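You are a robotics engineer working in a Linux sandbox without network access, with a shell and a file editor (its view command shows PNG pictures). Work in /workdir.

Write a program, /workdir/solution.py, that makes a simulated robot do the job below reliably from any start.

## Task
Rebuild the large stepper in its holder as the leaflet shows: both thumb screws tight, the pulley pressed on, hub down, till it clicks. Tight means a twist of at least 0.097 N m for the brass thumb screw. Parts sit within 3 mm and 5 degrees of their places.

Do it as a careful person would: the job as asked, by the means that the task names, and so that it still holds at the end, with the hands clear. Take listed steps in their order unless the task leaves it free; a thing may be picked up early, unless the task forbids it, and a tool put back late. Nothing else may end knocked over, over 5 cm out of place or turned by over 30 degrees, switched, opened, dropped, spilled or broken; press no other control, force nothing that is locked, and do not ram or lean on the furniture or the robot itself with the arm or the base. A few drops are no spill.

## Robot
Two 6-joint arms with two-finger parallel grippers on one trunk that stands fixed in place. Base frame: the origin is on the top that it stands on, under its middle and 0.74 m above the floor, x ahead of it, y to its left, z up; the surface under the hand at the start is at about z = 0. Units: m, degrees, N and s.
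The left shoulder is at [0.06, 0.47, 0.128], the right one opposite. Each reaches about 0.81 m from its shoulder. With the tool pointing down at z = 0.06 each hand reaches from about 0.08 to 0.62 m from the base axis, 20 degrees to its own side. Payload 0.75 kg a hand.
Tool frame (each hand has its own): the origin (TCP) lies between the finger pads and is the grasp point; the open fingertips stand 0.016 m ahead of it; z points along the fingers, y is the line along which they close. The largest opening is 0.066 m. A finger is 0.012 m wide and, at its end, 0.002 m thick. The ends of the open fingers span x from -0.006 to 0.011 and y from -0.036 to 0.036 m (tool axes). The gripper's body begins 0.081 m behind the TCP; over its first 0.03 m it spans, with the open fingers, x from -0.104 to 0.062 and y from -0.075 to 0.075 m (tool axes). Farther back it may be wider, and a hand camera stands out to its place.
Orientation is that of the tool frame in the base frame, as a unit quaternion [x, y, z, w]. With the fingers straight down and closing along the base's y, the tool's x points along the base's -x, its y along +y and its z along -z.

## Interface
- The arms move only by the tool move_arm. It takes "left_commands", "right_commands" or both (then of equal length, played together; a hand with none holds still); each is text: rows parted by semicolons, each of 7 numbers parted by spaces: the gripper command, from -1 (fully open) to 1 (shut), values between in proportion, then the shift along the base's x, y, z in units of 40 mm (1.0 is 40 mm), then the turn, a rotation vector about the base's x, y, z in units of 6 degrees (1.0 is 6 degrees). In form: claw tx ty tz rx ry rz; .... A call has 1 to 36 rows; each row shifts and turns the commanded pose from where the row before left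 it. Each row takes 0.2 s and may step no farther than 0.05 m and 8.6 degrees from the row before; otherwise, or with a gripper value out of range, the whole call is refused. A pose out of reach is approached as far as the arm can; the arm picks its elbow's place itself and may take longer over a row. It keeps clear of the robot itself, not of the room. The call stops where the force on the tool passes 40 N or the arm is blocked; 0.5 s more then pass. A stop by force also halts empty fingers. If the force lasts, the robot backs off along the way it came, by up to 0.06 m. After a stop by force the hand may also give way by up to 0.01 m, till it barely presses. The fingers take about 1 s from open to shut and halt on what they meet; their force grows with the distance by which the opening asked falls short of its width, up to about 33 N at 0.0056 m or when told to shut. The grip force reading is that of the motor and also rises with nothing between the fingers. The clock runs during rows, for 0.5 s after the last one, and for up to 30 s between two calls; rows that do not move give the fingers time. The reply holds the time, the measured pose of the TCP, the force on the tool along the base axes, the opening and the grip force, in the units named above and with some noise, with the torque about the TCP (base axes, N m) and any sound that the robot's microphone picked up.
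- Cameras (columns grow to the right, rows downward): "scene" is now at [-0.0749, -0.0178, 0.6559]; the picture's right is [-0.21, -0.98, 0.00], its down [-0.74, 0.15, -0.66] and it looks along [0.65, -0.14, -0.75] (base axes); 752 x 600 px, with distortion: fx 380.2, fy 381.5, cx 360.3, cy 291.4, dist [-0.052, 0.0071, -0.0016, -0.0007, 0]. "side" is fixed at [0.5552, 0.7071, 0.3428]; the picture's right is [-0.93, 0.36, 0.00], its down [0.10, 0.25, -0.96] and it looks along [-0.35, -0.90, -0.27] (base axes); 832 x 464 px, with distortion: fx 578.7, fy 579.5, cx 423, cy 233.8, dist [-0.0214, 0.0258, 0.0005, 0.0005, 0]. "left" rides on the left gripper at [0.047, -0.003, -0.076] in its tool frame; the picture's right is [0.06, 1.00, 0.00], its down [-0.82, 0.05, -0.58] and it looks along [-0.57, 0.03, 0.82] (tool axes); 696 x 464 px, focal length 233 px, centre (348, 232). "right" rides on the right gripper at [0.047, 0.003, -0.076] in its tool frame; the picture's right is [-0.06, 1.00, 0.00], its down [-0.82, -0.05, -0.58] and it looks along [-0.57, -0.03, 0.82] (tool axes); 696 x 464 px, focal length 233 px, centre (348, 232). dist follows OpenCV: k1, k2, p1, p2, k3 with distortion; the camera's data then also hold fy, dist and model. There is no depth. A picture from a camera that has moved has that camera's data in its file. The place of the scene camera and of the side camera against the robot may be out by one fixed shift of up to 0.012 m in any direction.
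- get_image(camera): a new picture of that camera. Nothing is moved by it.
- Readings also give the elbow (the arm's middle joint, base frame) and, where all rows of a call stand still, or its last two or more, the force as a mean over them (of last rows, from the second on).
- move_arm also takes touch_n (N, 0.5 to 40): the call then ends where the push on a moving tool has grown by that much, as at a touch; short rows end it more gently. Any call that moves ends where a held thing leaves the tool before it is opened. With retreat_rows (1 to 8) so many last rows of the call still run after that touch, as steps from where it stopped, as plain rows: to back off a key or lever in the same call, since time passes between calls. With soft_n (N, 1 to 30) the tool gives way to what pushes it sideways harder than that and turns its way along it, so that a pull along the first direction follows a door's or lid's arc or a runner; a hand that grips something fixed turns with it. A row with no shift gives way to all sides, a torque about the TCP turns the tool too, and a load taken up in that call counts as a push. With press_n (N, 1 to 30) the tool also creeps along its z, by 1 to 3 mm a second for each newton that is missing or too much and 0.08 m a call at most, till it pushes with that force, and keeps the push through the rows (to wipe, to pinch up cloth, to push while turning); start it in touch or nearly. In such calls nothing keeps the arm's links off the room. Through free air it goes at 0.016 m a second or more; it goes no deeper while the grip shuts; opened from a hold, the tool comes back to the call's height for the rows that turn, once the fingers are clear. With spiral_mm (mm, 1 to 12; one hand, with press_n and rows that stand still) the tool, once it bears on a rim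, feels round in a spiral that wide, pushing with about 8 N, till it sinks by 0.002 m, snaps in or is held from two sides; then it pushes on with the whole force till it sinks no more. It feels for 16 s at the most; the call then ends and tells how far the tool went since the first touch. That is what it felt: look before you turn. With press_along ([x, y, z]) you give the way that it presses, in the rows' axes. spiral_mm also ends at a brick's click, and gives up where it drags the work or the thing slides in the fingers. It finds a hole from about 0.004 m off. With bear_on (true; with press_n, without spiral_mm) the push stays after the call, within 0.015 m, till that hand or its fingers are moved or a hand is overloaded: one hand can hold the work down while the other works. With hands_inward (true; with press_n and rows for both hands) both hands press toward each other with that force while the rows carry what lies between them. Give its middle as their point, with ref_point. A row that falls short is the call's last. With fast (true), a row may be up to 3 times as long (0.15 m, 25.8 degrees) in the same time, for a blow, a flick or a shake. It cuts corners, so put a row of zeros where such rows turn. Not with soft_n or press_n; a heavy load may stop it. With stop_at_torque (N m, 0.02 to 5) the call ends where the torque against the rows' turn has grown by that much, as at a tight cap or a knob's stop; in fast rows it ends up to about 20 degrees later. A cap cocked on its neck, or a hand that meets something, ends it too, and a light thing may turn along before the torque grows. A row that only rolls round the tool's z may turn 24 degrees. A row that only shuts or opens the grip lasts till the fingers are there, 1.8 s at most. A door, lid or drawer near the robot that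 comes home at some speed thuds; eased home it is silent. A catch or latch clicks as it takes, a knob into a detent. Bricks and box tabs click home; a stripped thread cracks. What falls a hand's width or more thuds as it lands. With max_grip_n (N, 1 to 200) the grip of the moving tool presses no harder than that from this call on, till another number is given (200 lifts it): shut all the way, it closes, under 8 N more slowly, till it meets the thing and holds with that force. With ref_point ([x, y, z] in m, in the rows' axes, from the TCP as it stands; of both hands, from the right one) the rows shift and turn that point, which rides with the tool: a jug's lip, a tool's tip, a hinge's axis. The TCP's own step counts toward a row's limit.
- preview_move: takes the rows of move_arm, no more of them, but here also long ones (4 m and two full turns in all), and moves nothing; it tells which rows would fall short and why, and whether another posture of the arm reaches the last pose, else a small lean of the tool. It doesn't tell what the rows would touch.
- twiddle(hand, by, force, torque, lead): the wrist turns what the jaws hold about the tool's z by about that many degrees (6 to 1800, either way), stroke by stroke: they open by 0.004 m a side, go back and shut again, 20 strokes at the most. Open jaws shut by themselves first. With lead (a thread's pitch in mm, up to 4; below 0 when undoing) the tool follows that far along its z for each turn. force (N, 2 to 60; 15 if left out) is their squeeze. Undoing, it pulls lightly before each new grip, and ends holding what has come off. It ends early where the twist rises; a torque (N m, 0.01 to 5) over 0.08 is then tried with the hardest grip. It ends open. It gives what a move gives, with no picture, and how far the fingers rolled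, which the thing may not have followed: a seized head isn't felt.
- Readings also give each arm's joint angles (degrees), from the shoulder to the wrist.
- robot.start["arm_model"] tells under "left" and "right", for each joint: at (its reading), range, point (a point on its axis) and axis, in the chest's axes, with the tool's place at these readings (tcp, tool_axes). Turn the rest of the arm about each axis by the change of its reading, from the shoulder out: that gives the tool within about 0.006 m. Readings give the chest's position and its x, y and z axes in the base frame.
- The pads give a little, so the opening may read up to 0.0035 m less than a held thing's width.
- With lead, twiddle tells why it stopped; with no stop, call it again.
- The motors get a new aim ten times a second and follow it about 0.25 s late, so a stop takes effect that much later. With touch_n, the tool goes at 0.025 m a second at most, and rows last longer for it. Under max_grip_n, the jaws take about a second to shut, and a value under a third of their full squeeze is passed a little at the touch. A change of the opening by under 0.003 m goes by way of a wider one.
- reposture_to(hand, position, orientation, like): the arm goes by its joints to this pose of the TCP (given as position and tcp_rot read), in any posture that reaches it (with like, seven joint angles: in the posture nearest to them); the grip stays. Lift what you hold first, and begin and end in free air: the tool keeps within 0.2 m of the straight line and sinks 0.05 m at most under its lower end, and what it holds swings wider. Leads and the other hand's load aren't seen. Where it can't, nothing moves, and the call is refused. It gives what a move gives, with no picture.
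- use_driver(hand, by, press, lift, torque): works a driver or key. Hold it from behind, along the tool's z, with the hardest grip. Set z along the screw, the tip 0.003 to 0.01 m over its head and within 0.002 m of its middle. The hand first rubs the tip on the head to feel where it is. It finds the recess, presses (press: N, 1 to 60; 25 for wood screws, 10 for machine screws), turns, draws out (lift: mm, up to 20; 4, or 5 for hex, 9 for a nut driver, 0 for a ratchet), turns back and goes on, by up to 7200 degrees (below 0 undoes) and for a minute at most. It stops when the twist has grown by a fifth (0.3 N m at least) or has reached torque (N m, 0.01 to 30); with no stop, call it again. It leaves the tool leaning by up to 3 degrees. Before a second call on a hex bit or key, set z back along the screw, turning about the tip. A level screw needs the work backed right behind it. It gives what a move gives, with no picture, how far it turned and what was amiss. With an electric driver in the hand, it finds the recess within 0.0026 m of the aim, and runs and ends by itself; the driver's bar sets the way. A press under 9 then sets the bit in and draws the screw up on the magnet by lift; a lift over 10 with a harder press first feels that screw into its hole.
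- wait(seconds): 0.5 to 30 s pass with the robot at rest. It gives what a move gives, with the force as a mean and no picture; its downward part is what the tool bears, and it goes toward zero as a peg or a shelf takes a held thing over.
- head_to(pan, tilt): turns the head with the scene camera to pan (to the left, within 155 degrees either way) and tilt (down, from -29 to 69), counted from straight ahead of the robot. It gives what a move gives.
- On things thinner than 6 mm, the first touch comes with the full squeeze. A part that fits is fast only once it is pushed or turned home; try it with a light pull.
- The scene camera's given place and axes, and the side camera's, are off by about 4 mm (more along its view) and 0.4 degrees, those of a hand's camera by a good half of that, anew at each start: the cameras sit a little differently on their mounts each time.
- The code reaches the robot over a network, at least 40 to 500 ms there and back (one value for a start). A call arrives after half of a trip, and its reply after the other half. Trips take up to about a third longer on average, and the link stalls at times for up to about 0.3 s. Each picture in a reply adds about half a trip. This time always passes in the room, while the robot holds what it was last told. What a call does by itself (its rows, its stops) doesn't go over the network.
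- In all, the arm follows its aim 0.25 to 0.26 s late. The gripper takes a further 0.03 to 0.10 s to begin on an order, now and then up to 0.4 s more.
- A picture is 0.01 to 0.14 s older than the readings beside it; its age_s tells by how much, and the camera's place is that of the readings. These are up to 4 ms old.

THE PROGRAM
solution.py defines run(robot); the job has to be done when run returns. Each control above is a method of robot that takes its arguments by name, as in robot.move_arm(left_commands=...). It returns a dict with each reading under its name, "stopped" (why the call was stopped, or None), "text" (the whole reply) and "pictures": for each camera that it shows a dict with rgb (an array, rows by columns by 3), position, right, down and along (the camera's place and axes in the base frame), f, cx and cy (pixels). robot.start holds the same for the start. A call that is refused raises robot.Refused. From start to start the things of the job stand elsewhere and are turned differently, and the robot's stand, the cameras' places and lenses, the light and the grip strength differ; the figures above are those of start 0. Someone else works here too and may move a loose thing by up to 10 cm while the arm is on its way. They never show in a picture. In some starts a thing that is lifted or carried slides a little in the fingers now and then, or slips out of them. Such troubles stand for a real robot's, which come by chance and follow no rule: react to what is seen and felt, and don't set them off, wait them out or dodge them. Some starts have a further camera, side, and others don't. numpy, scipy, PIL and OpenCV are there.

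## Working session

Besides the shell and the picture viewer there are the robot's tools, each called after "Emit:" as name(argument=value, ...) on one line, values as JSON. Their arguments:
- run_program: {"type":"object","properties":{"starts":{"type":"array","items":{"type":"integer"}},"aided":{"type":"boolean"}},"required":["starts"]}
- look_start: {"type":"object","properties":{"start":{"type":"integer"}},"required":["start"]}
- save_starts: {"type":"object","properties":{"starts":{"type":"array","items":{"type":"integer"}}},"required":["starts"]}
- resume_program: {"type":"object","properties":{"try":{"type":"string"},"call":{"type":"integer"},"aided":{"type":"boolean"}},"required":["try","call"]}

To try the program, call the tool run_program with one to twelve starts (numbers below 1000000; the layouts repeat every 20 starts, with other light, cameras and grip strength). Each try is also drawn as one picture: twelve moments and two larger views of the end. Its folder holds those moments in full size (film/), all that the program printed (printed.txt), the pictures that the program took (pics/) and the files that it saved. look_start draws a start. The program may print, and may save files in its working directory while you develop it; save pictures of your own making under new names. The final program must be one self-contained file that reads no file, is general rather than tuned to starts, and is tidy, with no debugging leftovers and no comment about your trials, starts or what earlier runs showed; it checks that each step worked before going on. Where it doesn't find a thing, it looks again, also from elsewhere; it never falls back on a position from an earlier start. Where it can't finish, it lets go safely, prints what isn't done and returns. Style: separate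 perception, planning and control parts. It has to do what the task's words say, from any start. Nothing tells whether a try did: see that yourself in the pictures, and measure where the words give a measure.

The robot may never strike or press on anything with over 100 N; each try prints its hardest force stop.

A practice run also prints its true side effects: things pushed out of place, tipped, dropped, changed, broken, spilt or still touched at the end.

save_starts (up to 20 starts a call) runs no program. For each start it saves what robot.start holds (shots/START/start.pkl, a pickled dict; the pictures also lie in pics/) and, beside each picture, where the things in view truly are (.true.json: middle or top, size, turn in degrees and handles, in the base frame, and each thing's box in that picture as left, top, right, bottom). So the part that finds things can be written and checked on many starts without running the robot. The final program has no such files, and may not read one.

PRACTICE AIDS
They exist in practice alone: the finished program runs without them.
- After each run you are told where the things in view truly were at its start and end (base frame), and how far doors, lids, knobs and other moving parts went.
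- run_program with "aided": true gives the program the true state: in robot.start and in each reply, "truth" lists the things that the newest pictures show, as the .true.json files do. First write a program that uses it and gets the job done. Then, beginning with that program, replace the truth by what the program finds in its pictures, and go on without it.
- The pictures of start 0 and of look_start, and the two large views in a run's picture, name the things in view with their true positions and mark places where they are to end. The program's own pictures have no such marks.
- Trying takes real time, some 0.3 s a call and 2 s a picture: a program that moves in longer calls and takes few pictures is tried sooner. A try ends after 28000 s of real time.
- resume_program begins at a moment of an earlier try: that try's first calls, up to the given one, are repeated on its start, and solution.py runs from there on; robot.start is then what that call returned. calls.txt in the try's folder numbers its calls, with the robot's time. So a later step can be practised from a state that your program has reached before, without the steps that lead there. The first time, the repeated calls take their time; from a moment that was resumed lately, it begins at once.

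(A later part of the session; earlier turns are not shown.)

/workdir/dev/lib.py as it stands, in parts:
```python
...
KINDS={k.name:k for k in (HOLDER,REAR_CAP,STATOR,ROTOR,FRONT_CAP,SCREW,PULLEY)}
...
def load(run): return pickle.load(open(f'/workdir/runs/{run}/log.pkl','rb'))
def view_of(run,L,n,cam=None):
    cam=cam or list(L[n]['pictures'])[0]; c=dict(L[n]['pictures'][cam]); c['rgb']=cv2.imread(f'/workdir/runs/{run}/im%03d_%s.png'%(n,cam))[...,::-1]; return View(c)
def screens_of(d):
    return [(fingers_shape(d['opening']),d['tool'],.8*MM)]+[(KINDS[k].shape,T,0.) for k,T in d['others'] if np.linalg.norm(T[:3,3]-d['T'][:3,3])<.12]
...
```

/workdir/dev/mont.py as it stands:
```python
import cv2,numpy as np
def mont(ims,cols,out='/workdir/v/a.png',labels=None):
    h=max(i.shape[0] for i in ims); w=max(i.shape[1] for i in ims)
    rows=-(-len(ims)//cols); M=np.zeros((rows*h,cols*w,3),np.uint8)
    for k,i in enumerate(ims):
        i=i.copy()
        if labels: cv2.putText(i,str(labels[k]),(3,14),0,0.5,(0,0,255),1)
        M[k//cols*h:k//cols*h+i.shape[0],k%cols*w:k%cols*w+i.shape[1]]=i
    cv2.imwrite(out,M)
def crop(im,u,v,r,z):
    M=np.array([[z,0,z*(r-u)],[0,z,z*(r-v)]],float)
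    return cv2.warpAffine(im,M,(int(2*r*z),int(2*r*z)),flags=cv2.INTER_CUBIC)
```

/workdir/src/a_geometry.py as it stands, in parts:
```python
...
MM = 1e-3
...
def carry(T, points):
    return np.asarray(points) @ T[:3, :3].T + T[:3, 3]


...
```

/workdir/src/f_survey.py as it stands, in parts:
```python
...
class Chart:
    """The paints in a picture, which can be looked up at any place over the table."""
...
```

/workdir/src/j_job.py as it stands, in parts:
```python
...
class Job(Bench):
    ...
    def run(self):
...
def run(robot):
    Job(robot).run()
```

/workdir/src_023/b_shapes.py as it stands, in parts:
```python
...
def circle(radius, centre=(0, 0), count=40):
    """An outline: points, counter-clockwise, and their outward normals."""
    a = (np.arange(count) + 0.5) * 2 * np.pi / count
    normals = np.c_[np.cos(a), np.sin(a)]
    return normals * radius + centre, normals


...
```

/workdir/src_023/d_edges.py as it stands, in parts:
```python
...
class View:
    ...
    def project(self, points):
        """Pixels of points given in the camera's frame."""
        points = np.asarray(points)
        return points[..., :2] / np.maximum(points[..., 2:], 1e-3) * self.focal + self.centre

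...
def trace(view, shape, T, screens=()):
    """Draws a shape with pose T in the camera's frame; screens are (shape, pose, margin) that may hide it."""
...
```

Emit:
run_program(starts=[501,502,504,505,506,508,510,512,513,514,516,519], aided=true)

```text
start 501: the program ran to its end; ended at 1168 s after 656 calls; force stops 0; side effects: none; picture: runs/024_start501/film.png
truly, at the start (base frame, m): motor holder middle [0.312, 0.061, 0.009], turned 86.0 degrees; rear end cap middle [0.437, 0.263, 0.018], turned -108.0 degrees; wound stator middle [0.444, 0.177, 0.029], turned 173.0 degrees; toothed rotor middle [0.487, 0.031, 0.043], turned -172.0 degrees; front end cap middle [0.255, -0.222, 0.019], turned -155.0 degrees; brass thumb screw middle [0.4, -0.211, 0.049], turned -97.0 degrees; brass thumb screw middle [0.34, -0.204, 0.049], turned -97.0 degrees; blue belt pulley middle [0.418, 0.088, 0.009], turned -172.0 degrees; large stepper parts board middle [0.341, -0.152, 0.022], turned -97.0 degrees; large stepper parts board middle [0.37, 0.246, 0.005], turned -99.0 degrees; large stepper leaflet middle [0.63, 0.05, 0.133], turned -90.0 degrees
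truly, at the end (base frame, m): motor holder middle [0.312, 0.061, 0.009], turned 86.0 degrees; rear end cap middle [0.315, 0.061, 0.021], turned 85.0 degrees; wound stator middle [0.312, 0.061, 0.048], turned 85.0 degrees; toothed rotor middle [0.312, 0.061, 0.064], turned 171.0 degrees; front end cap middle [0.312, 0.061, 0.076], turned -96.0 degrees; brass thumb screw middle [0.332, 0.038, 0.061], turned -131.0 degrees; brass thumb screw middle [0.292, 0.085, 0.061], turned -116.0 degrees; blue belt pulley middle [0.163, 0.055, 0.011], turned -169.0 degrees; large stepper parts board middle [0.37, 0.246, 0.005], turned -99.0 degrees; large stepper parts board middle [0.344, -0.147, 0.022], turned -98.0 degrees; orange t-shirt middle [0.353, 0.593, 0.048], its own corners (two of the hem, then the upper outer ends) [[0.447, 0.601, 0.008], [0.342, 0.573, 0.006], [0.433, 0.722, 0.016], [0.422, 0.533, 0.005]], the middle of its top edge [0.242, 0.625, 0.009], 12% lying open; white laundry basket middle [0.455, 0.615, 0.043], turned -90.0 degrees; large stepper leaflet middle [0.63, 0.05, 0.133], turned -90.0 degrees; green t-shirt middle [0.561, 0.621, 0.05], its own corners (two of the hem, then the upper outer ends) [[0.463, 0.664, 0.006], [0.495, 0.646, 0.005], [0.464, 0.581, 0.034], [0.465, 0.596, 0.008]], the middle of its top edge [0.62, 0.6, 0.082], 13% lying open
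Trouble: X dropped the rear end cap
Trouble: X dropped the thumb screw
Trouble: X dropped the pulley
Trouble: the pulley isn't where it should be
Trouble: the pulley isn't where it should be
Trouble: the pulley isn't where it should be
Trouble: the pulley isn't where it should be
Trouble: the pulley isn't where it should be
Trouble: the pulley isn't where it should be
Not done: install the pulley.
END left 1 twists [0.172, 0.182] calls 657 robot 1168 s real 1752 s cpu 110 s

start 502: the program ran to its end; ended at 854 s after 559 calls; force stops 0; side effects: none; picture: runs/024_start502/film.png
truly, at the start (base frame, m): motor holder middle [0.278, 0.045, 0.009], turned 160.0 degrees; rear end cap middle [0.476, 0.255, 0.015], turned 92.0 degrees; wound stator middle [0.195, 0.273, 0.02], turned -12.0 degrees; toothed rotor middle [0.259, -0.166, 0.052], turned 153.0 degrees; front end cap middle [0.263, -0.081, 0.019], turned -80.0 degrees; brass thumb screw middle [0.42, -0.182, 0.049], turned -90.0 degrees; brass thumb screw middle [0.36, -0.182, 0.049], turned -90.0 degrees; blue belt pulley middle [0.36, -0.116, 0.018], turned 53.0 degrees; large stepper parts board middle [0.355, -0.13, 0.022], turned -90.0 degrees; large stepper parts board middle [0.355, 0.23, 0.005], turned -90.0 degrees; large stepper leaflet middle [0.591, -0.03, 0.133], turned -95.0 degrees; orange t-shirt middle [0.353, 0.593, 0.048], its own corners (two of the hem, then the upper outer ends) [[0.447, 0.601, 0.008], [0.342, 0.573, 0.006], [0.433, 0.722, 0.016], [0.422, 0.533, 0.005]], the middle of its top edge [0.242, 0.625, 0.009], 12% lying open
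truly, at the end (base frame, m): motor holder middle [0.278, 0.045, 0.009], turned 160.0 degrees; rear end cap middle [0.279, 0.049, 0.021], turned 159.0 degrees; wound stator middle [0.278, 0.045, 0.048], turned -21.0 degrees; toothed rotor middle [0.278, 0.045, 0.064], turned -153.0 degrees; front end cap middle [0.278, 0.045, 0.076], turned -21.0 degrees; brass thumb screw middle [0.25, 0.033, 0.061], turned -111.0 degrees; brass thumb screw middle [0.306, 0.058, 0.061], turned -104.0 degrees; blue belt pulley middle [0.278, 0.045, 0.097], turned 47.0 degrees; large stepper parts board middle [0.355, 0.23, 0.005], turned -90.0 degrees; large stepper parts board middle [0.355, -0.131, 0.022], turned -90.0 degrees; orange t-shirt middle [0.353, 0.593, 0.048], its own corners (two of the hem, then the upper outer ends) [[0.447, 0.601, 0.008], [0.342, 0.573, 0.006], [0.433, 0.722, 0.016], [0.422, 0.533, 0.005]], the middle of its top edge [0.242, 0.625, 0.009], 12% lying open; large stepper leaflet middle [0.591, -0.03, 0.133], turned -95.0 degrees; white laundry basket middle [0.455, 0.615, 0.043], turned -90.0 degrees; green t-shirt middle [0.561, 0.621, 0.05], its own corners (two of the hem, then the upper outer ends) [[0.463, 0.664, 0.006], [0.495, 0.646, 0.005], [0.464, 0.581, 0.034], [0.465, 0.596, 0.008]], the middle of its top edge [0.62, 0.6, 0.082], 13% lying open
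Trouble: X dropped the rotor
Trouble: X dropped the front end cap
END left 0 twists [0.11, 0.126] calls 560 robot 854 s real 1486 s cpu 60 s

start 504: the program ran to its end; ended at 1230 s after 693 calls; force stops 0; side effects: none; picture: runs/024_start504/film.png
truly, at the start (base frame, m): motor holder middle [0.377, 0.051, 0.009], turned -95.0 degrees; rear end cap middle [0.267, 0.093, 0.009], turned -175.0 degrees; wound stator middle [0.436, 0.324, 0.028], turned -47.0 degrees; toothed rotor middle [0.305, 0.242, 0.052], turned -176.0 degrees; front end cap middle [0.305, -0.093, 0.019], turned -66.0 degrees; brass thumb screw middle [0.444, -0.202, 0.049], turned -100.0 degrees; brass thumb screw middle [0.385, -0.191, 0.049], turned -100.0 degrees; blue belt pulley middle [0.24, -0.019, 0.009], turned -149.0 degrees; large stepper parts board middle [0.39, -0.139, 0.022], turned -100.0 degrees; large stepper parts board middle [0.353, 0.239, 0.005], turned -94.0 degrees; large stepper leaflet middle [0.625, 0.025, 0.133], turned -90.0 degrees
truly, at the end (base frame, m): motor holder middle [0.377, 0.051, 0.009], turned -95.0 degrees; rear end cap middle [0.374, 0.051, 0.021], turned -96.0 degrees; wound stator middle [0.377, 0.052, 0.048], turned -95.0 degrees; toothed rotor middle [0.377, 0.051, 0.064], turned 156.0 degrees; front end cap middle [0.377, 0.052, 0.076], turned -95.0 degrees; brass thumb screw middle [0.358, 0.075, 0.061], turned -180.0 degrees; brass thumb screw middle [0.396, 0.028, 0.061], turned -121.0 degrees; blue belt pulley middle [0.377, 0.051, 0.097], turned 50.0 degrees; large stepper parts board middle [0.353, 0.243, 0.005], turned -93.0 degrees; large stepper parts board middle [0.389, -0.14, 0.022],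 turned -101.0 degrees; orange t-shirt middle [0.353, 0.593, 0.048], its own corners (two of the hem, then the upper outer ends) [[0.447, 0.601, 0.008], [0.342, 0.573, 0.006], [0.433, 0.722, 0.016], [0.422, 0.533, 0.005]], the middle of its top edge [0.242, 0.625, 0.009], 12% lying open; white laundry basket middle [0.455, 0.615, 0.043], turned -90.0 degrees; large stepper leaflet middle [0.625, 0.025, 0.133], turned -90.0 degrees
Trouble: the left arm was stopped: stopped in row 30 (left hand): the held thing left the tool; the commanded pose is now the measured one
Trouble: X dropped the rotor
Trouble: X dropped the front end cap
Trouble: X dropped the pulley
END left 0 twists [0.12, 0.111] calls 694 robot 1230 s real 1962 s cpu 81 s

start 505: the program ran to its end; ended at 392 s after 220 calls; force stops 0; side effects: none; picture: runs/024_start505/film.png
truly, at the start (base frame, m): motor holder middle [0.406, -0.058, 0.009], turned -94.0 degrees; rear end cap middle [0.242, 0.056, 0.016], turned 125.0 degrees; wound stator middle [0.381, 0.207, 0.029], turned 118.0 degrees; toothed rotor middle [0.177, -0.025, 0.043], turned 122.0 degrees; front end cap middle [0.168, -0.209, 0.01], turned -136.0 degrees; brass thumb screw middle [0.437, -0.292, 0.049], turned -87.0 degrees; brass thumb screw middle [0.377, -0.295, 0.049], turned -87.0 degrees; blue belt pulley middle [0.312, -0.267, 0.018], turned 72.0 degrees; large stepper parts board middle [0.353, 0.131, 0.005], turned -86.0 degrees; large stepper leaflet middle [0.625, -0.019, 0.133], turned -90.0 degrees; large stepper parts board middle [0.37, -0.244, 0.022], turned -87.0 degrees
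truly, at the end (base frame, m): motor holder middle [0.406, -0.058, 0.009], turned -94.0 degrees; rear end cap middle [0.403, -0.057, 0.021], turned -94.0 degrees; wound stator middle [0.407, -0.057, 0.048], turned -94.0 degrees; toothed rotor middle [0.406, -0.057, 0.064], turned 102.0 degrees; front end cap middle [0.406, -0.057, 0.076], turned 87.0 degrees; brass thumb screw middle [0.414, -0.112, 0.034], turned 51.0 degrees; brass thumb screw middle [0.378, -0.295, 0.049], turned -88.0 degrees; blue belt pulley middle [0.312, -0.267, 0.018], turned 71.0 degrees; large stepper parts board middle [0.371, -0.243, 0.022], turned -88.0 degrees; orange t-shirt middle [0.353, 0.492, 0.048], its own corners (two of the hem, then the upper outer ends) [[0.447, 0.501, 0.008], [0.343, 0.473, 0.006], [0.434, 0.621, 0.016], [0.422, 0.433, 0.005]], the middle of its top edge [0.243, 0.525, 0.009], 12% lying open; large stepper parts board middle [0.353, 0.131, 0.005], turned -86.0 degrees; white laundry basket middle [0.455, 0.515, 0.043], turned -90.0 degrees; green t-shirt middle [0.561, 0.521, 0.05], its own corners (two of the hem, then the upper outer ends) [[0.463, 0.564, 0.006], [0.495, 0.545, 0.005], [0.464, 0.481, 0.034], [0.465, 0.496, 0.008]], the middle of its top edge [0.62, 0.5, 0.082], 13% lying open; large stepper leaflet middle [0.625, -0.019, 0.133], turned -90.0 degrees
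Trouble: X dropped the front end cap
Trouble: the right arm was stopped: stopped in row 7 (right hand): the held thing left the tool; the commanded pose is now the measured one
Trouble: X dropped the thumb screw
Trouble: no hand can take the thumb screw
Trouble: no hand can take the thumb screw
Trouble: no hand can take the thumb screw
Trouble: no hand can take the thumb screw
Trouble: no hand can take the thumb screw
Trouble: no hand can take the thumb screw
Not done: install the thumb screw.
Not done: install the thumb screw.
Not done: tighten the thumb screw.
Not done: tighten the thumb screw.
Not done: install the pulley.
END left 5 twists [] calls 221 robot 386 s real 601 s cpu 52 s

start 506: the program ran to its end; ended at 771 s after 582 calls; force stops 0; side effects: none; picture: runs/024_start506/film.png
truly, at the start (base frame, m): motor holder middle [0.419, -0.038, 0.009], turned -4.0 degrees; rear end cap middle [0.267, 0.201, 0.018], turned -117.0 degrees; wound stator middle [0.435, 0.147, 0.029], turned 107.0 degrees; toothed rotor middle [0.223, -0.026, 0.043], turned -42.0 degrees; front end cap middle [0.154, -0.244, 0.01], turned 123.0 degrees; brass thumb screw middle [0.425, -0.306, 0.049], turned -91.0 degrees; brass thumb screw middle [0.365, -0.305, 0.049], turned -91.0 degrees; blue belt pulley middle [0.231, -0.288, 0.009], turned -71.0 degrees; large stepper parts board middle [0.361, -0.253, 0.022], turned -91.0 degrees; large stepper parts board middle [0.338, 0.144, 0.005], turned -90.0 degrees; large stepper leaflet middle [0.612, -0.103, 0.133], turned -89.0 degrees
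truly, at the end (base frame, m): motor holder middle [0.419, -0.038, 0.009], turned -4.0 degrees; rear end cap middle [0.419, -0.042, 0.021], turned -5.0 degrees; wound stator middle [0.419, -0.038, 0.048], turned -5.0 degrees; toothed rotor middle [0.419, -0.038, 0.064], turned -62.0 degrees; front end cap middle [0.419, -0.038, 0.076], turned 176.0 degrees; brass thumb screw middle [0.396, -0.058, 0.061], turned 169.0 degrees; brass thumb screw middle [0.443, -0.019, 0.061], turned -103.0 degrees; blue belt pulley middle [0.419, -0.038, 0.097], turned -1.0 degrees; large stepper parts board middle [0.373, -0.247, 0.022], turned -91.0 degrees; orange t-shirt middle [0.353, 0.492, 0.048], its own corners (two of the hem, then the upper outer ends) [[0.447, 0.501, 0.008], [0.343, 0.473, 0.006], [0.434, 0.621, 0.016], [0.422, 0.433, 0.005]], the middle of its top edge [0.243, 0.525, 0.009], 12% lying open; large stepper parts board middle [0.338, 0.144, 0.005], turned -90.0 degrees; white laundry basket middle [0.455, 0.515, 0.043], turned -90.0 degrees; large stepper leaflet middle [0.612, -0.103, 0.133], turned -89.0 degrees; green t-shirt middle [0.561, 0.521, 0.05], its own corners (two of the hem, then the upper outer ends) [[0.463, 0.564, 0.006], [0.495, 0.545, 0.005], [0.464, 0.481, 0.034], [0.465, 0.496, 0.008]], the middle of its top edge [0.62, 0.5, 0.082], 13% lying open
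Trouble: X dropped the front end cap
Trouble: X dropped the thumb screw
END left 0 twists [0.122, 0.111] calls 583 robot 770 s real 1362 s cpu 65 s

start 508: the program ran to its end; ended at 1886 s after 905 calls; force stops 0; side effects: none; picture: runs/024_start508/film.png
truly, at the start (base frame, m): motor holder middle [0.392, 0.042, 0.009], turned -86.0 degrees; rear end cap middle [0.228, 0.01, 0.009], turned -179.0 degrees; wound stator middle [0.421, 0.256, 0.029], turned -114.0 degrees; toothed rotor middle [0.324, -0.257, 0.043], turned 86.0 degrees; front end cap middle [0.473, -0.285, 0.01], turned 56.0 degrees; brass thumb screw middle [0.42, -0.182, 0.049], turned -90.0 degrees; brass thumb screw middle [0.36, -0.182, 0.049], turned -90.0 degrees; blue belt pulley middle [0.449, -0.099, 0.018], turned -133.0 degrees; large stepper parts board middle [0.34, 0.225, 0.005], turned -82.0 degrees; large stepper parts board middle [0.355, -0.13, 0.022], turned -90.0 degrees; large stepper leaflet middle [0.619, 0.091, 0.133], turned -94.0 degrees
truly, at the end (base frame, m): motor holder middle [0.392, 0.042, 0.009], turned -86.0 degrees; rear end cap middle [0.389, 0.042, 0.021], turned -87.0 degrees; wound stator middle [0.392, 0.043, 0.048], turned -87.0 degrees; toothed rotor middle [0.392, 0.042, 0.064], turned -136.0 degrees; front end cap middle [0.392, 0.042, 0.076], turned 93.0 degrees; brass thumb screw middle [0.369, 0.062, 0.061], turned -100.0 degrees; brass thumb screw middle [0.415, 0.022, 0.061], turned -156.0 degrees; blue belt pulley middle [0.077, -0.163, 0.011], turned 46.0 degrees; large stepper parts board middle [0.34, 0.225, 0.005], turned -82.0 degrees; large stepper parts board middle [0.362, -0.124, 0.022],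 turned -93.0 degrees; orange t-shirt middle [0.353, 0.593, 0.048], its own corners (two of the hem, then the upper outer ends) [[0.447, 0.601, 0.008], [0.342, 0.573, 0.006], [0.433, 0.722, 0.016], [0.422, 0.533, 0.005]], the middle of its top edge [0.242, 0.625, 0.009], 12% lying open; large stepper leaflet middle [0.619, 0.091, 0.133], turned -94.0 degrees; white laundry basket middle [0.455, 0.615, 0.043], turned -90.0 degrees; green t-shirt middle [0.561, 0.621, 0.05], its own corners (two of the hem, then the upper outer ends) [[0.463, 0.664, 0.006], [0.495, 0.646, 0.005], [0.464, 0.581, 0.034], [0.465, 0.596, 0.008]], the middle of its top edge [0.62, 0.6, 0.082], 13% lying open
Trouble: the front end cap isn't where it should be
Trouble: X dropped the front end cap
Trouble: the front end cap has slid in the fingers
Trouble: X dropped the thumb screw
Trouble: X dropped the pulley
Trouble: the pulley isn't to be seen
Trouble: the pulley isn't to be seen
Trouble: the pulley isn't to be seen
Trouble: the pulley isn't to be seen
Trouble: the pulley isn't to be seen
Trouble: the pulley isn't to be seen
Trouble: the pulley isn't to be seen
Trouble: the pulley isn't to be seen
Trouble: the pulley isn't to be seen
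Not done: install the pulley.
END left 1 twists [0.202, 0.165] calls 906 robot 1886 s real 2504 s cpu 134 s

start 510: the program ran to its end; ended at 546 s after 338 calls; force stops 0; side effects: none; picture: runs/024_start510/film.png
truly, at the start (base frame, m): motor holder middle [0.269, 0.03, 0.009], turned 2.0 degrees; rear end cap middle [0.2, 0.195, 0.009], turned -149.0 degrees; wound stator middle [0.434, 0.326, 0.029], turned 154.0 degrees; toothed rotor middle [0.179, -0.156, 0.016], turned -90.0 degrees; front end cap middle [0.468, 0.064, 0.01], turned 84.0 degrees; brass thumb screw middle [0.42, -0.183, 0.049], turned -87.0 degrees; brass thumb screw middle [0.36, -0.187, 0.049], turned -87.0 degrees; blue belt pulley middle [0.383, -0.278, 0.009], turned -173.0 degrees; large stepper parts board middle [0.352, -0.135, 0.022], turned -87.0 degrees; large stepper parts board middle [0.351, 0.256, 0.005], turned -79.0 degrees; large stepper leaflet middle [0.627, 0.048, 0.133], turned -88.0 degrees; orange t-shirt middle [0.353, 0.592, 0.048], its own corners (two of the hem, then the upper outer ends) [[0.447, 0.601, 0.008], [0.343, 0.573, 0.006], [0.434, 0.721, 0.016], [0.422, 0.533, 0.005]], the middle of its top edge [0.243, 0.625, 0.009], 12% lying open
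truly, at the end (base frame, m): motor holder middle [0.269, 0.029, 0.009], turned 2.0 degrees; rear end cap middle [0.27, 0.026, 0.021], turned 2.0 degrees; wound stator middle [0.27, 0.029, 0.048], turned -179.0 degrees; toothed rotor middle [0.269, 0.029, 0.064], turned -12.0 degrees; front end cap middle [0.269, 0.029, 0.076], turned -178.0 degrees; brass thumb screw middle [0.42, -0.184, 0.049], turned -87.0 degrees; brass thumb screw middle [0.349, -0.038, 0.005], turned -98.0 degrees; blue belt pulley middle [0.383, -0.278, 0.009], turned -173.0 degrees; large stepper parts board middle [0.351, 0.256, 0.005], turned -79.0 degrees; large stepper parts board middle [0.352, -0.136, 0.022], turned -87.0 degrees; orange t-shirt middle [0.353, 0.592, 0.048], its own corners (two of the hem, then the upper outer ends) [[0.447, 0.601, 0.008], [0.343, 0.573, 0.006], [0.434, 0.721, 0.016], [0.422, 0.533, 0.005]], the middle of its top edge [0.243, 0.625, 0.009], 12% lying open; white laundry basket middle [0.455, 0.615, 0.043], turned -90.0 degrees; large stepper leaflet middle [0.627, 0.048, 0.133], turned -88.0 degrees; green t-shirt middle [0.561, 0.621, 0.05], its own corners (two of the hem, then the upper outer ends) [[0.463, 0.664, 0.006], [0.495, 0.645, 0.005], [0.464, 0.581, 0.034], [0.465, 0.596, 0.008]], the middle of its top edge [0.62, 0.6, 0.082], 13% lying open
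Trouble: X dropped the front end cap
Trouble: the front end cap doesn't go in
Trouble: the front end cap doesn't go in
Trouble: X dropped the thumb screw
Trouble: no hand can take the thumb screw
Trouble: no hand can take the thumb screw
Trouble: no hand can take the thumb screw
Trouble: no hand can take the thumb screw
Trouble: no hand can take the thumb screw
Trouble: no hand can take the thumb screw
Not done: install the thumb screw.
Not done: install the thumb screw.
Not done: tighten the thumb screw.
Not done: tighten the thumb screw.
Not done: install the pulley.
END left 5 twists [] calls 339 robot 540 s real 1018 s cpu 63 s

start 512: the program ran to its end; ended at 1568 s after 836 calls; force stops 0; side effects: none; picture: runs/024_start512/film.png
truly, at the start (base frame, m): motor holder middle [0.373, 0.05, 0.009], turned -89.0 degrees; rear end cap middle [0.369, 0.179, 0.018], turned -96.0 degrees; wound stator middle [0.454, 0.26, 0.029], turned -100.0 degrees; toothed rotor middle [0.491, 0.06, 0.043], turned -116.0 degrees; front end cap middle [0.243, -0.195, 0.017], turned 35.0 degrees; brass thumb screw middle [0.419, -0.191, 0.049], turned -95.0 degrees; brass thumb screw middle [0.359, -0.186, 0.049], turned -95.0 degrees; blue belt pulley middle [0.273, 0.061, 0.009], turned 161.0 degrees; large stepper parts board middle [0.359, -0.134, 0.022], turned -95.0 degrees; large stepper parts board middle [0.403, 0.23, 0.005], turned -92.0 degrees; large stepper leaflet middle [0.63, 0.05, 0.133], turned -90.0 degrees
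truly, at the end (base frame, m): motor holder middle [0.373, 0.05, 0.009], turned -89.0 degrees; rear end cap middle [0.37, 0.05, 0.021], turned -90.0 degrees; wound stator middle [0.374, 0.05, 0.048], turned -91.0 degrees; toothed rotor middle [0.374, 0.05, 0.064], turned -164.0 degrees; front end cap middle [0.374, 0.05, 0.076], turned -91.0 degrees; brass thumb screw middle [0.352, 0.072, 0.061], turned -152.0 degrees; brass thumb screw middle [0.395, 0.029, 0.061], turned -128.0 degrees; blue belt pulley middle [0.374, 0.05, 0.097], turned -4.0 degrees; large stepper parts board middle [0.404, 0.229, 0.005], turned -92.0 degrees; large stepper parts board middle [0.36, -0.134, 0.022], turned -95.0 degrees; orange t-shirt middle [0.353, 0.593, 0.048], its own corners (two of the hem, then the upper outer ends) [[0.447, 0.601, 0.008], [0.342, 0.573, 0.006], [0.433, 0.722, 0.016], [0.422, 0.533, 0.005]], the middle of its top edge [0.242, 0.625, 0.009], 12% lying open; white laundry basket middle [0.455, 0.615, 0.043], turned -90.0 degrees; large stepper leaflet middle [0.63, 0.05, 0.133], turned -90.0 degrees; green t-shirt middle [0.561, 0.621, 0.05], its own corners (two of the hem, then the upper outer ends) [[0.463, 0.664, 0.006], [0.495, 0.646, 0.005], [0.464, 0.581, 0.034], [0.465, 0.596, 0.008]], the middle of its top edge [0.62, 0.6, 0.082], 13% lying open
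Trouble: X dropped the rear end cap
Trouble: the rear end cap isn't where it should be
Trouble: the rear end cap isn't where it should be
Trouble: the left arm was stopped: stopped in row 7 (left hand): the held thing left the tool; the commanded pose is now the measured one
Trouble: X dropped the rotor
Trouble: X dropped the pulley
Trouble: the pulley isn't where it should be
Trouble: the pulley isn't where it should be
END left 0 twists [0.173, 0.173] calls 837 robot 1568 s real 2324 s cpu 162 s

start 513: the program ran to its end; ended at 843 s after 556 calls; force stops 0; side effects: none; picture: runs/024_start513/film.png
truly, at the start (base frame, m): motor holder middle [0.308, 0.058, 0.009], turned -175.0 degrees; rear end cap middle [0.379, 0.172, 0.018], turned -105.0 degrees; wound stator middle [0.43, 0.308, 0.027], turned -6.0 degrees; toothed rotor middle [0.492, 0.213, 0.043], turned -121.0 degrees; front end cap middle [0.394, -0.274, 0.01], turned -42.0 degrees; brass thumb screw middle [0.42, -0.182, 0.049], turned -90.0 degrees; brass thumb screw middle [0.36, -0.182, 0.049], turned -90.0 degrees; blue belt pulley middle [0.141, 0.083, 0.009], turned 26.0 degrees; large stepper parts board middle [0.337, 0.225, 0.005], turned -92.0 degrees; large stepper parts board middle [0.355, -0.13, 0.022], turned -90.0 degrees; large stepper leaflet middle [0.63, 0.05, 0.133], turned -90.0 degrees; orange t-shirt middle [0.353, 0.593, 0.048], its own corners (two of the hem, then the upper outer ends) [[0.447, 0.601, 0.008], [0.342, 0.573, 0.006], [0.433, 0.722, 0.016], [0.422, 0.533, 0.005]], the middle of its top edge [0.242, 0.625, 0.009], 12% lying open
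truly, at the end (base frame, m): motor holder middle [0.308, 0.058, 0.009], turned -175.0 degrees; rear end cap middle [0.307, 0.061, 0.021], turned -175.0 degrees; wound stator middle [0.308, 0.058, 0.048], turned 5.0 degrees; toothed rotor middle [0.308, 0.058, 0.064], turned 1.0 degrees; front end cap middle [0.308, 0.057, 0.076], turned 5.0 degrees; brass thumb screw middle [0.327, 0.081, 0.061], turned -88.0 degrees; brass thumb screw middle [0.288, 0.035, 0.061], turned -125.0 degrees; blue belt pulley middle [0.308, 0.058, 0.097], turned 118.0 degrees; large stepper parts board middle [0.337, 0.224, 0.005], turned -92.0 degrees; large stepper parts board middle [0.355, -0.131, 0.022], turned -90.0 degrees; orange t-shirt middle [0.353, 0.593, 0.048], its own corners (two of the hem, then the upper outer ends) [[0.447, 0.601, 0.008], [0.342, 0.573, 0.006], [0.433, 0.722, 0.016], [0.422, 0.533, 0.005]], the middle of its top edge [0.242, 0.625, 0.009], 12% lying open; white laundry basket middle [0.455, 0.615, 0.043], turned -90.0 degrees; large stepper leaflet middle [0.63, 0.05, 0.133], turned -90.0 degrees
Trouble: X dropped the rear end cap
Trouble: X dropped the rotor
Trouble: the rotor isn't where it was seen
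Trouble: X dropped the pulley
END left 0 twists [0.169, 0.179] calls 557 robot 843 s real 1338 s cpu 75 s

start 514: the program ran to its end; ended at 95 s after 44 calls; force stops 0; side effects: none; picture: runs/024_start514/film.png
truly, at the start (base frame, m): motor holder middle [0.34, 0.045, 0.009], turned -94.0 degrees; rear end cap middle [0.225, 0.244, 0.018], turned -113.0 degrees; wound stator middle [0.376, 0.176, 0.029], turned -173.0 degrees; toothed rotor middle [0.369, -0.063, 0.052], turned -51.0 degrees; front end cap middle [0.141, 0.011, 0.01], turned -3.0 degrees; brass thumb screw middle [0.366, -0.18, 0.049], turned -85.0 degrees; brass thumb screw middle [0.306, -0.185, 0.049], turned -85.0 degrees; blue belt pulley middle [0.271, -0.219, 0.018], turned 132.0 degrees; large stepper parts board middle [0.318, 0.24, 0.005], turned -95.0 degrees; large stepper leaflet middle [0.577, 0.057, 0.133], turned -88.0 degrees; large stepper parts board middle [0.297, -0.134, 0.022], turned -85.0 degrees; orange t-shirt middle [0.303, 0.592, 0.048], its own corners (two of the hem, then the upper outer ends) [[0.397, 0.601, 0.008], [0.293, 0.573, 0.006], [0.384, 0.721, 0.016], [0.372, 0.533, 0.005]], the middle of its top edge [0.193, 0.625, 0.009], 12% lying open
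truly, at the end (base frame, m): motor holder middle [0.34, 0.045, 0.009], turned -94.0 degrees; rear end cap middle [0.439, -0.111, 0.009], turned 125.0 degrees; wound stator middle [0.376, 0.176, 0.029], turned -173.0 degrees; toothed rotor middle [0.369, -0.063, 0.052], turned -51.0 degrees; front end cap middle [0.141, 0.011, 0.01], turned -3.0 degrees; brass thumb screw middle [0.366, -0.18, 0.049], turned -85.0 degrees; brass thumb screw middle [0.306, -0.185, 0.049], turned -85.0 degrees; blue belt pulley middle [0.271, -0.219, 0.018], turned 132.0 degrees; large stepper parts board middle [0.318, 0.24, 0.005], turned -95.0 degrees; large stepper parts board middle [0.297, -0.134, 0.022], turned -85.0 degrees; orange t-shirt middle [0.303, 0.592, 0.048], its own corners (two of the hem, then the upper outer ends) [[0.397, 0.601, 0.008], [0.293, 0.573, 0.006], [0.384, 0.721, 0.016], [0.372, 0.533, 0.005]], the middle of its top edge [0.193, 0.625, 0.009], 12% lying open; large stepper leaflet middle [0.577, 0.057, 0.133], turned -88.0 degrees; white laundry basket middle [0.405, 0.615, 0.043], turned -90.0 degrees; green t-shirt middle [0.511, 0.621, 0.05], its own corners (two of the hem, then the upper outer ends) [[0.413, 0.664, 0.006], [0.445, 0.645, 0.005], [0.414, 0.581, 0.034], [0.415, 0.596, 0.008]], the middle of its top edge [0.57, 0.6, 0.082], 13% lying open
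Trouble: X dropped the rear end cap
Trouble: no hand can take the rear end cap
Trouble: no hand can take the rear end cap
Trouble: no hand can take the rear end cap
Trouble: no hand can take the rear end cap
Trouble: no hand can take the rear end cap
Trouble: no hand can take the rear end cap
Not done: install the rear end cap.
Not done: install the stator.
Not done: install the rotor.
Not done: install the front end cap.
Not done: install the thumb screw.
Not done: install the thumb screw.
Not done: tighten the thumb screw.
Not done: tighten the thumb screw.
Not done: install the pulley.
END left 9 twists [] calls 45 robot 87 s real 134 s cpu 25 s

start 516: the program ran to its end; ended at 1284 s after 685 calls; force stops 0; side effects: none; picture: runs/024_start516/film.png
truly, at the start (base frame, m): motor holder middle [0.403, 0.047, 0.009], turned -105.0 degrees; rear end cap middle [0.278, 0.248, 0.018], turned 91.0 degrees; wound stator middle [0.277, 0.093, 0.02], turned -93.0 degrees; toothed rotor middle [0.412, -0.288, 0.043], turned -85.0 degrees; front end cap middle [0.19, 0.075, 0.01], turned -136.0 degrees; brass thumb screw middle [0.42, -0.182, 0.049], turned -90.0 degrees; brass thumb screw middle [0.36, -0.182, 0.049], turned -90.0 degrees; blue belt pulley middle [0.499, 0.063, 0.009], turned 172.0 degrees; large stepper parts board middle [0.355, -0.13, 0.022], turned -90.0 degrees; large stepper parts board middle [0.363, 0.231, 0.005], turned -87.0 degrees; large stepper leaflet middle [0.625, 0.017, 0.133], turned -90.0 degrees
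truly, at the end (base frame, m): motor holder middle [0.403, 0.047, 0.009], turned -105.0 degrees; rear end cap middle [0.4, 0.048, 0.021], turned -105.0 degrees; wound stator middle [0.403, 0.047, 0.048], turned -105.0 degrees; toothed rotor middle [0.403, 0.047, 0.064], turned -168.0 degrees; front end cap middle [0.403, 0.047, 0.076], turned -105.0 degrees; brass thumb screw middle [0.388, 0.074, 0.061], turned -164.0 degrees; brass thumb screw middle [0.418, 0.021, 0.061], turned -73.0 degrees; blue belt pulley middle [0.403, 0.047, 0.097], turned -161.0 degrees; large stepper parts board middle [0.363, 0.23, 0.005], turned -87.0 degrees; large stepper parts board middle [0.355, -0.13, 0.022], turned -90.0 degrees; orange t-shirt middle [0.353, 0.592, 0.048], its own corners (two of the hem, then the upper outer ends) [[0.447, 0.601, 0.008], [0.343, 0.573, 0.006], [0.434, 0.721, 0.016], [0.422, 0.533, 0.005]], the middle of its top edge [0.243, 0.625, 0.009], 12% lying open; white laundry basket middle [0.455, 0.615, 0.043], turned -90.0 degrees; large stepper leaflet middle [0.625, 0.017, 0.133], turned -90.0 degrees; green t-shirt middle [0.561, 0.621, 0.05], its own corners (two of the hem, then the upper outer ends) [[0.463, 0.664, 0.006], [0.495, 0.645, 0.005], [0.464, 0.581, 0.034], [0.465, 0.596, 0.008]], the middle of its top edge [0.62, 0.6, 0.082], 13% lying open
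Trouble: X dropped the rear end cap
Trouble: the left arm was stopped: stopped in row 22 (left hand): the held thing left the tool; the commanded pose is now the measured one
Trouble: the left arm was stopped: stopped in row 13 (left hand): the held thing left the tool; the commanded pose is now the measured one
Trouble: X dropped the rotor
Trouble: the front end cap isn't where it should be
Trouble: the thumb screw doesn't go into the stator
END left 0 twists [0.164, 0.149] calls 686 robot 1284 s real 1987 s cpu 121 s

start 519: the program ran to its end; ended at 272 s after 137 calls; force stops 0; side effects: none; picture: runs/024_start519/film.png
truly, at the start (base frame, m): motor holder middle [0.324, 0.049, 0.009], turned 0.0 degrees; rear end cap middle [0.24, 0.158, 0.016], turned -169.0 degrees; wound stator middle [0.35, 0.202, 0.029], turned -142.0 degrees; toothed rotor middle [0.494, -0.288, 0.016], turned 21.0 degrees; front end cap middle [0.179, -0.243, 0.01], turned 61.0 degrees; brass thumb screw middle [0.42, -0.182, 0.049], turned -90.0 degrees; brass thumb screw middle [0.36, -0.182, 0.049], turned -90.0 degrees; blue belt pulley middle [0.335, -0.048, 0.018], turned 18.0 degrees; large stepper parts board middle [0.344, 0.234, 0.005], turned -82.0 degrees; large stepper parts board middle [0.355, -0.13, 0.022], turned -90.0 degrees; large stepper leaflet middle [0.605, 0.073, 0.133], turned -90.0 degrees
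truly, at the end (base frame, m): motor holder middle [0.324, 0.049, 0.009], turned 0.0 degrees; rear end cap middle [0.324, 0.045, 0.021], turned 0.0 degrees; wound stator middle [0.324, 0.049, 0.048], turned 180.0 degrees; toothed rotor middle [0.341, 0.031, 0.086], turned 76.0 degrees; front end cap middle [0.179, -0.243, 0.01], turned 61.0 degrees; brass thumb screw middle [0.42, -0.182, 0.049], turned -90.0 degrees; brass thumb screw middle [0.36, -0.182, 0.049], turned -90.0 degrees; blue belt pulley middle [0.335, -0.048, 0.018], turned 18.0 degrees; large stepper parts board middle [0.344, 0.234, 0.005], turned -82.0 degrees; large stepper parts board middle [0.355, -0.13, 0.022], turned -90.0 degrees; orange t-shirt middle [0.353, 0.593, 0.048], its own corners (two of the hem, then the upper outer ends) [[0.447, 0.601, 0.008], [0.342, 0.573, 0.006], [0.433, 0.722, 0.016], [0.422, 0.533, 0.005]], the middle of its top edge [0.242, 0.625, 0.009], 12% lying open; large stepper leaflet middle [0.605, 0.073, 0.133], turned -90.0 degrees; white laundry basket middle [0.455, 0.615, 0.043], turned -90.0 degrees; green t-shirt middle [0.561, 0.621, 0.05], its own corners (two of the hem, then the upper outer ends) [[0.463, 0.664, 0.006], [0.495, 0.646, 0.005], [0.464, 0.581, 0.034], [0.465, 0.596, 0.008]], the middle of its top edge [0.62, 0.6, 0.082], 13% lying open
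Trouble: X dropped the rotor
Trouble: the rotor isn't where it was seen
Trouble: no hand can take the rotor
Trouble: no hand can take the rotor
Trouble: no hand can take the rotor
Trouble: no hand can take the rotor
Trouble: no hand can take the rotor
Not done: install the rotor.
Not done: install the front end cap.
Not done: install the thumb screw.
Not done: install the thumb screw.
Not done: tighten the thumb screw.
Not done: tighten the thumb screw.
Not done: install the pulley.
END left 7 twists [] calls 138 robot 266 s real 380 s cpu 44 s
```

```bash
cd /workdir
for s in 501 505 510 514 519; do echo "=== $s"; awk '/X dropped/{n=NR} {l[NR]=$0} END{for(i=n;i<=NR;i++)print l[i]}' runs/024_start$s/trace.txt | grep -E "TROUBLE|IDENT|TRUE|PICK|PUT|SURVEY|BAD|==" | cut -c1-170 | head -$([ $s = 501 ] && echo 50 || echo 16); done
```

```text
=== 501
[561  885] TROUBLE X dropped the pulley
[561  885] == recover []
[562  888] == doubt ['pulley']
[566  897] SURVEY pulley [154.  54.  15.] tilt 86 yaw 12 score 0.56 guises 2
[566  897] == install ['pulley']
[566  897] == check_motor []
[568  901] == inspect ['pulley']
[570  907] IDENT pulley False False [154.  54.  15.] tilt 86 yaw 12 
[570  907]    TRUE [([163.0, 55.0, 11.0], 90)]
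[572  911] IDENT pulley False False [154.  54.  15.] tilt 86 yaw 12 
[572  911]    TRUE [([163.0, 55.0, 11.0], 90)]
[574  918] IDENT pulley False False [154.  54.  15.] tilt 86 yaw 12 
[574  918]    TRUE [([163.0, 55.0, 11.0], 90)]
[576  924] IDENT pulley True True [157.  56.  22.] tilt 93 yaw -168 
[576  924]    TRUE [([163.0, 55.0, 11.0], 90)]
[576  924] == shift ['pulley']
[576  924] PICK pulley left at [167.  58.  22.] tilt 93 slant 3/90 cost 9.49 [-78.  21.  99.   1.  56. -95.]
[578  933]    l pulley        sup 0.46 vis  68 sur 1.6 BAD d[ 1.4  1.8  1.3  0.1 -0.4  0.1]
[578  933] TROUBLE the pulley isn't where it should be
[578  933] == recover []
[579  936] == doubt ['pulley']
[581  941] SURVEY pulley [154.  55.  15.] tilt 86 yaw 12 score 0.56 guises 2
[581  941] == install ['pulley']
[581  941] == check_motor []
[583  946] == inspect ['pulley']
[585  951] IDENT pulley False False [154.  55.  15.] tilt 86 yaw 12 
[585  951]    TRUE [([163.0, 55.0, 11.0], 90)]
[587  956] IDENT pulley False False [154.  55.  15.] tilt 86 yaw 12 
[587  956]    TRUE [([163.0, 55.0, 11.0], 90)]
[589  962] IDENT pulley False False [154.  55.  15.] tilt 86 yaw 12 
[589  962]    TRUE [([163.0, 55.0, 11.0], 90)]
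[591  968] IDENT pulley True True [159.  55.  12.] tilt 86 yaw 10 
[591  968]    TRUE [([163.0, 55.0, 11.0], 90)]
[591  968] == shift ['pulley']
[591  968] PICK pulley left at [150.  54.  12.] tilt 86 slant 4/90 cost 9.41 [-78.  22. 100.   2.  54. -93.]
[593  978]    l pulley        sup 0.42 vis  70 sur 2.0 BAD d[-0.  -1.  -2.8 -0.4  0.8 -0. ]
[593  978] TROUBLE the pulley isn't where it should be
[593  978] == recover []
[594  981] == doubt ['pulley']
[596  985] SURVEY pulley [155.  54.  15.] tilt 86 yaw 12 score 0.56 guises 2
[596  985] == install ['pulley']
[596  985] == check_motor []
[598  990] == inspect ['pulley']
[600  996] IDENT pulley False False [155.  54.  15.] tilt 86 yaw 12 
[600  996]    TRUE [([163.0, 55.0, 11.0], 90)]
[602 1000] IDENT pulley False False [155.  54.  15.] tilt 86 yaw 12 
[602 1000]    TRUE [([163.0, 55.0, 11.0], 90)]
[604 1007] IDENT pulley False False [155.  54.  15.] tilt 86 yaw 12 
[604 1007]    TRUE [([163.0, 55.0, 11.0], 90)]
[606 1013] IDENT pulley True True [156.  56.  21.] tilt 89 yaw -168 
=== 505
[204  360] TROUBLE X dropped the thumb screw
[204  360] == recover []
[205  363] == doubt ['thumb screw']
[209  370] SURVEY pulley [ 307. -269.   14.] tilt 0 yaw 0 score 0.79 guises 0
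[209  370] SURVEY thumb screw [ 374. -299.   77.] tilt 0 yaw -0 score 0.75 guises 1
[209  370] SURVEY thumb screw [ 412. -134.   12.] tilt 81 yaw -139 score 0.62 guises 2
[209  370] == install ['thumb screw']
[209  370] == check_motor []
[211  375] == inspect ['thumb screw']
[213  378] IDENT thumb screw True True [ 412. -129.   10.] tilt 86 yaw -22 
[213  378]    TRUE [([414.0, -112.0, 34.0], 138), ([378.0, -295.0, 49.0], 0)]
[213  378] == shift ['thumb screw']
[213  378] TROUBLE no hand can take the thumb screw
[213  378] == recover []
[216  386] SURVEY pulley [ 307. -269.   14.] tilt 0 yaw 0 score 0.78 guises 0
[216  386] SURVEY thumb screw [ 374. -298.   77.] tilt 0 yaw -0 score 0.73 guises 1
=== 510
[322  513] TROUBLE X dropped the thumb screw
[322  513] == recover []
[323  516] == doubt ['thumb screw']
[327  523] SURVEY pulley [ 385. -282.   14.] tilt 0 yaw 0 score 0.78 guises 2
[327  523] SURVEY thumb screw [ 430. -191.   77.] tilt 0 yaw 0 score 0.75 guises 1
[327  523] SURVEY thumb screw [319. -36.  12.] tilt 86 yaw 171 score 0.64 guises 2
[327  523] == install ['thumb screw']
[327  523] == check_motor []
[329  528] == inspect ['thumb screw']
[331  532] IDENT thumb screw True True [320. -37.  10.] tilt 85 yaw 171 
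[331  532]    TRUE [([420.0, -184.0, 49.0], 0), ([349.0, -38.0, 5.0], 85)]
[331  532] == shift ['thumb screw']
[331  532] TROUBLE no hand can take the thumb screw
[331  532] == recover []
[334  540] SURVEY pulley [ 385. -282.   14.] tilt 0 yaw 0 score 0.77 guises 2
[334  540] SURVEY thumb screw [ 431. -190.   77.] tilt 0 yaw 0 score 0.77 guises 1
=== 514
[ 24   47] TROUBLE X dropped the rear end cap
[ 24   47] == recover []
[ 25   49] == doubt ['rear end cap']
[ 29   58] SURVEY stator [372. 175.  25.] tilt 0 yaw 6 score 0.89 guises 0
[ 29   58] SURVEY front end cap [131.   9.  15.] tilt 1 yaw -3 score 0.91 guises 0
[ 29   58] SURVEY pulley [ 264. -223.   14.] tilt 0 yaw 0 score 0.86 guises 1
[ 29   58] SURVEY thumb screw [ 301. -189.   77.] tilt 0 yaw 0 score 0.81 guises 0
[ 29   58] SURVEY thumb screw [ 360. -184.   77.] tilt 0 yaw -0 score 0.77 guises 1
[ 29   58] SURVEY rear end cap [ 430. -111.   13.] tilt 1 yaw 36 score 0.56 guises 0
[ 29   58] == install ['rear end cap']
[ 29   58] == check_motor []
[ 35   73] == inspect ['rear end cap']
[ 37   77] IDENT rear end cap True True [ 439. -109.    9.] tilt 180 yaw -93 
[ 37   77]    TRUE [([439.0, -111.0, 9.0], 180)]
[ 37   77] == shift ['rear end cap']
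[ 37   77] TROUBLE no hand can take the rear end cap
=== 519
[101  186] TROUBLE X dropped the rotor
[101  186] == recover []
[102  188] == doubt ['rotor']
[106  196] SURVEY front end cap [ 171. -243.   15.] tilt 0 yaw 61 score 0.93 guises 0
[106  196] SURVEY pulley [333. -47.  14.] tilt 0 yaw 0 score 0.89 guises 0
[106  196] SURVEY thumb screw [ 360. -184.   77.] tilt 0 yaw 0 score 0.83 guises 0
[106  196] SURVEY thumb screw [ 421. -183.   77.] tilt 0 yaw 0 score 0.78 guises 0
[106  196] == install ['rotor']
[106  196] == check_motor []
[108  202] == inspect ['rotor']
[110  206] IDENT rotor False False [319.  52.  97.] tilt 0 yaw 60 
[110  206]    TRUE [([341.0, 31.0, 86.0], 64)]
[112  210] IDENT rotor False False [319.  52.  97.] tilt 0 yaw 60 
[112  210]    TRUE [([341.0, 31.0, 86.0], 64)]
[114  216] IDENT rotor False False [319.  52.  97.] tilt 0 yaw 60 
[114  216]    TRUE [([341.0, 31.0, 86.0], 64)]
```

```bash
cd /workdir/dev && cat > lastpic.py <<'E'
from lib import *
ims=[];lab=[]
for a in sys.argv[1:]:
    run,kind,*n=a.split(':'); L,D=load(run); ds=[d for d in D if kind in d['kind'] and (not n or d['n']==int(n[0]))]; d=ds[-1]
    v=view_of(run,L,d['n']); t=trace(v,KINDS[d['kind']].shape,d['T'],screens_of(d)); c=v.project(carry(d['T'],Z*KINDS[d['kind']].height/2*MM)); r=130; z=1.7
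    im=crop((255*(v.rgb[...,::-1]/255)**0.7).astype(np.uint8),*c,r,z)
    for p in t.pixels: cv2.circle(im,tuple(((p-c+r)*z*16).astype(int)),12,(0,255,0),-1,cv2.LINE_AA,4)
    ims.append(im); lab.append('%s %d sup %.2f'%(run[-3:],d['n'],d['sup']))
mont(ims,min(4,len(ims)),labels=lab)
E
python lastpic.py 024_start501:pulley 024_start505:screw 024_start510:screw 024_start514:rear 024_start519:rotor
```

```text
(no output)
```

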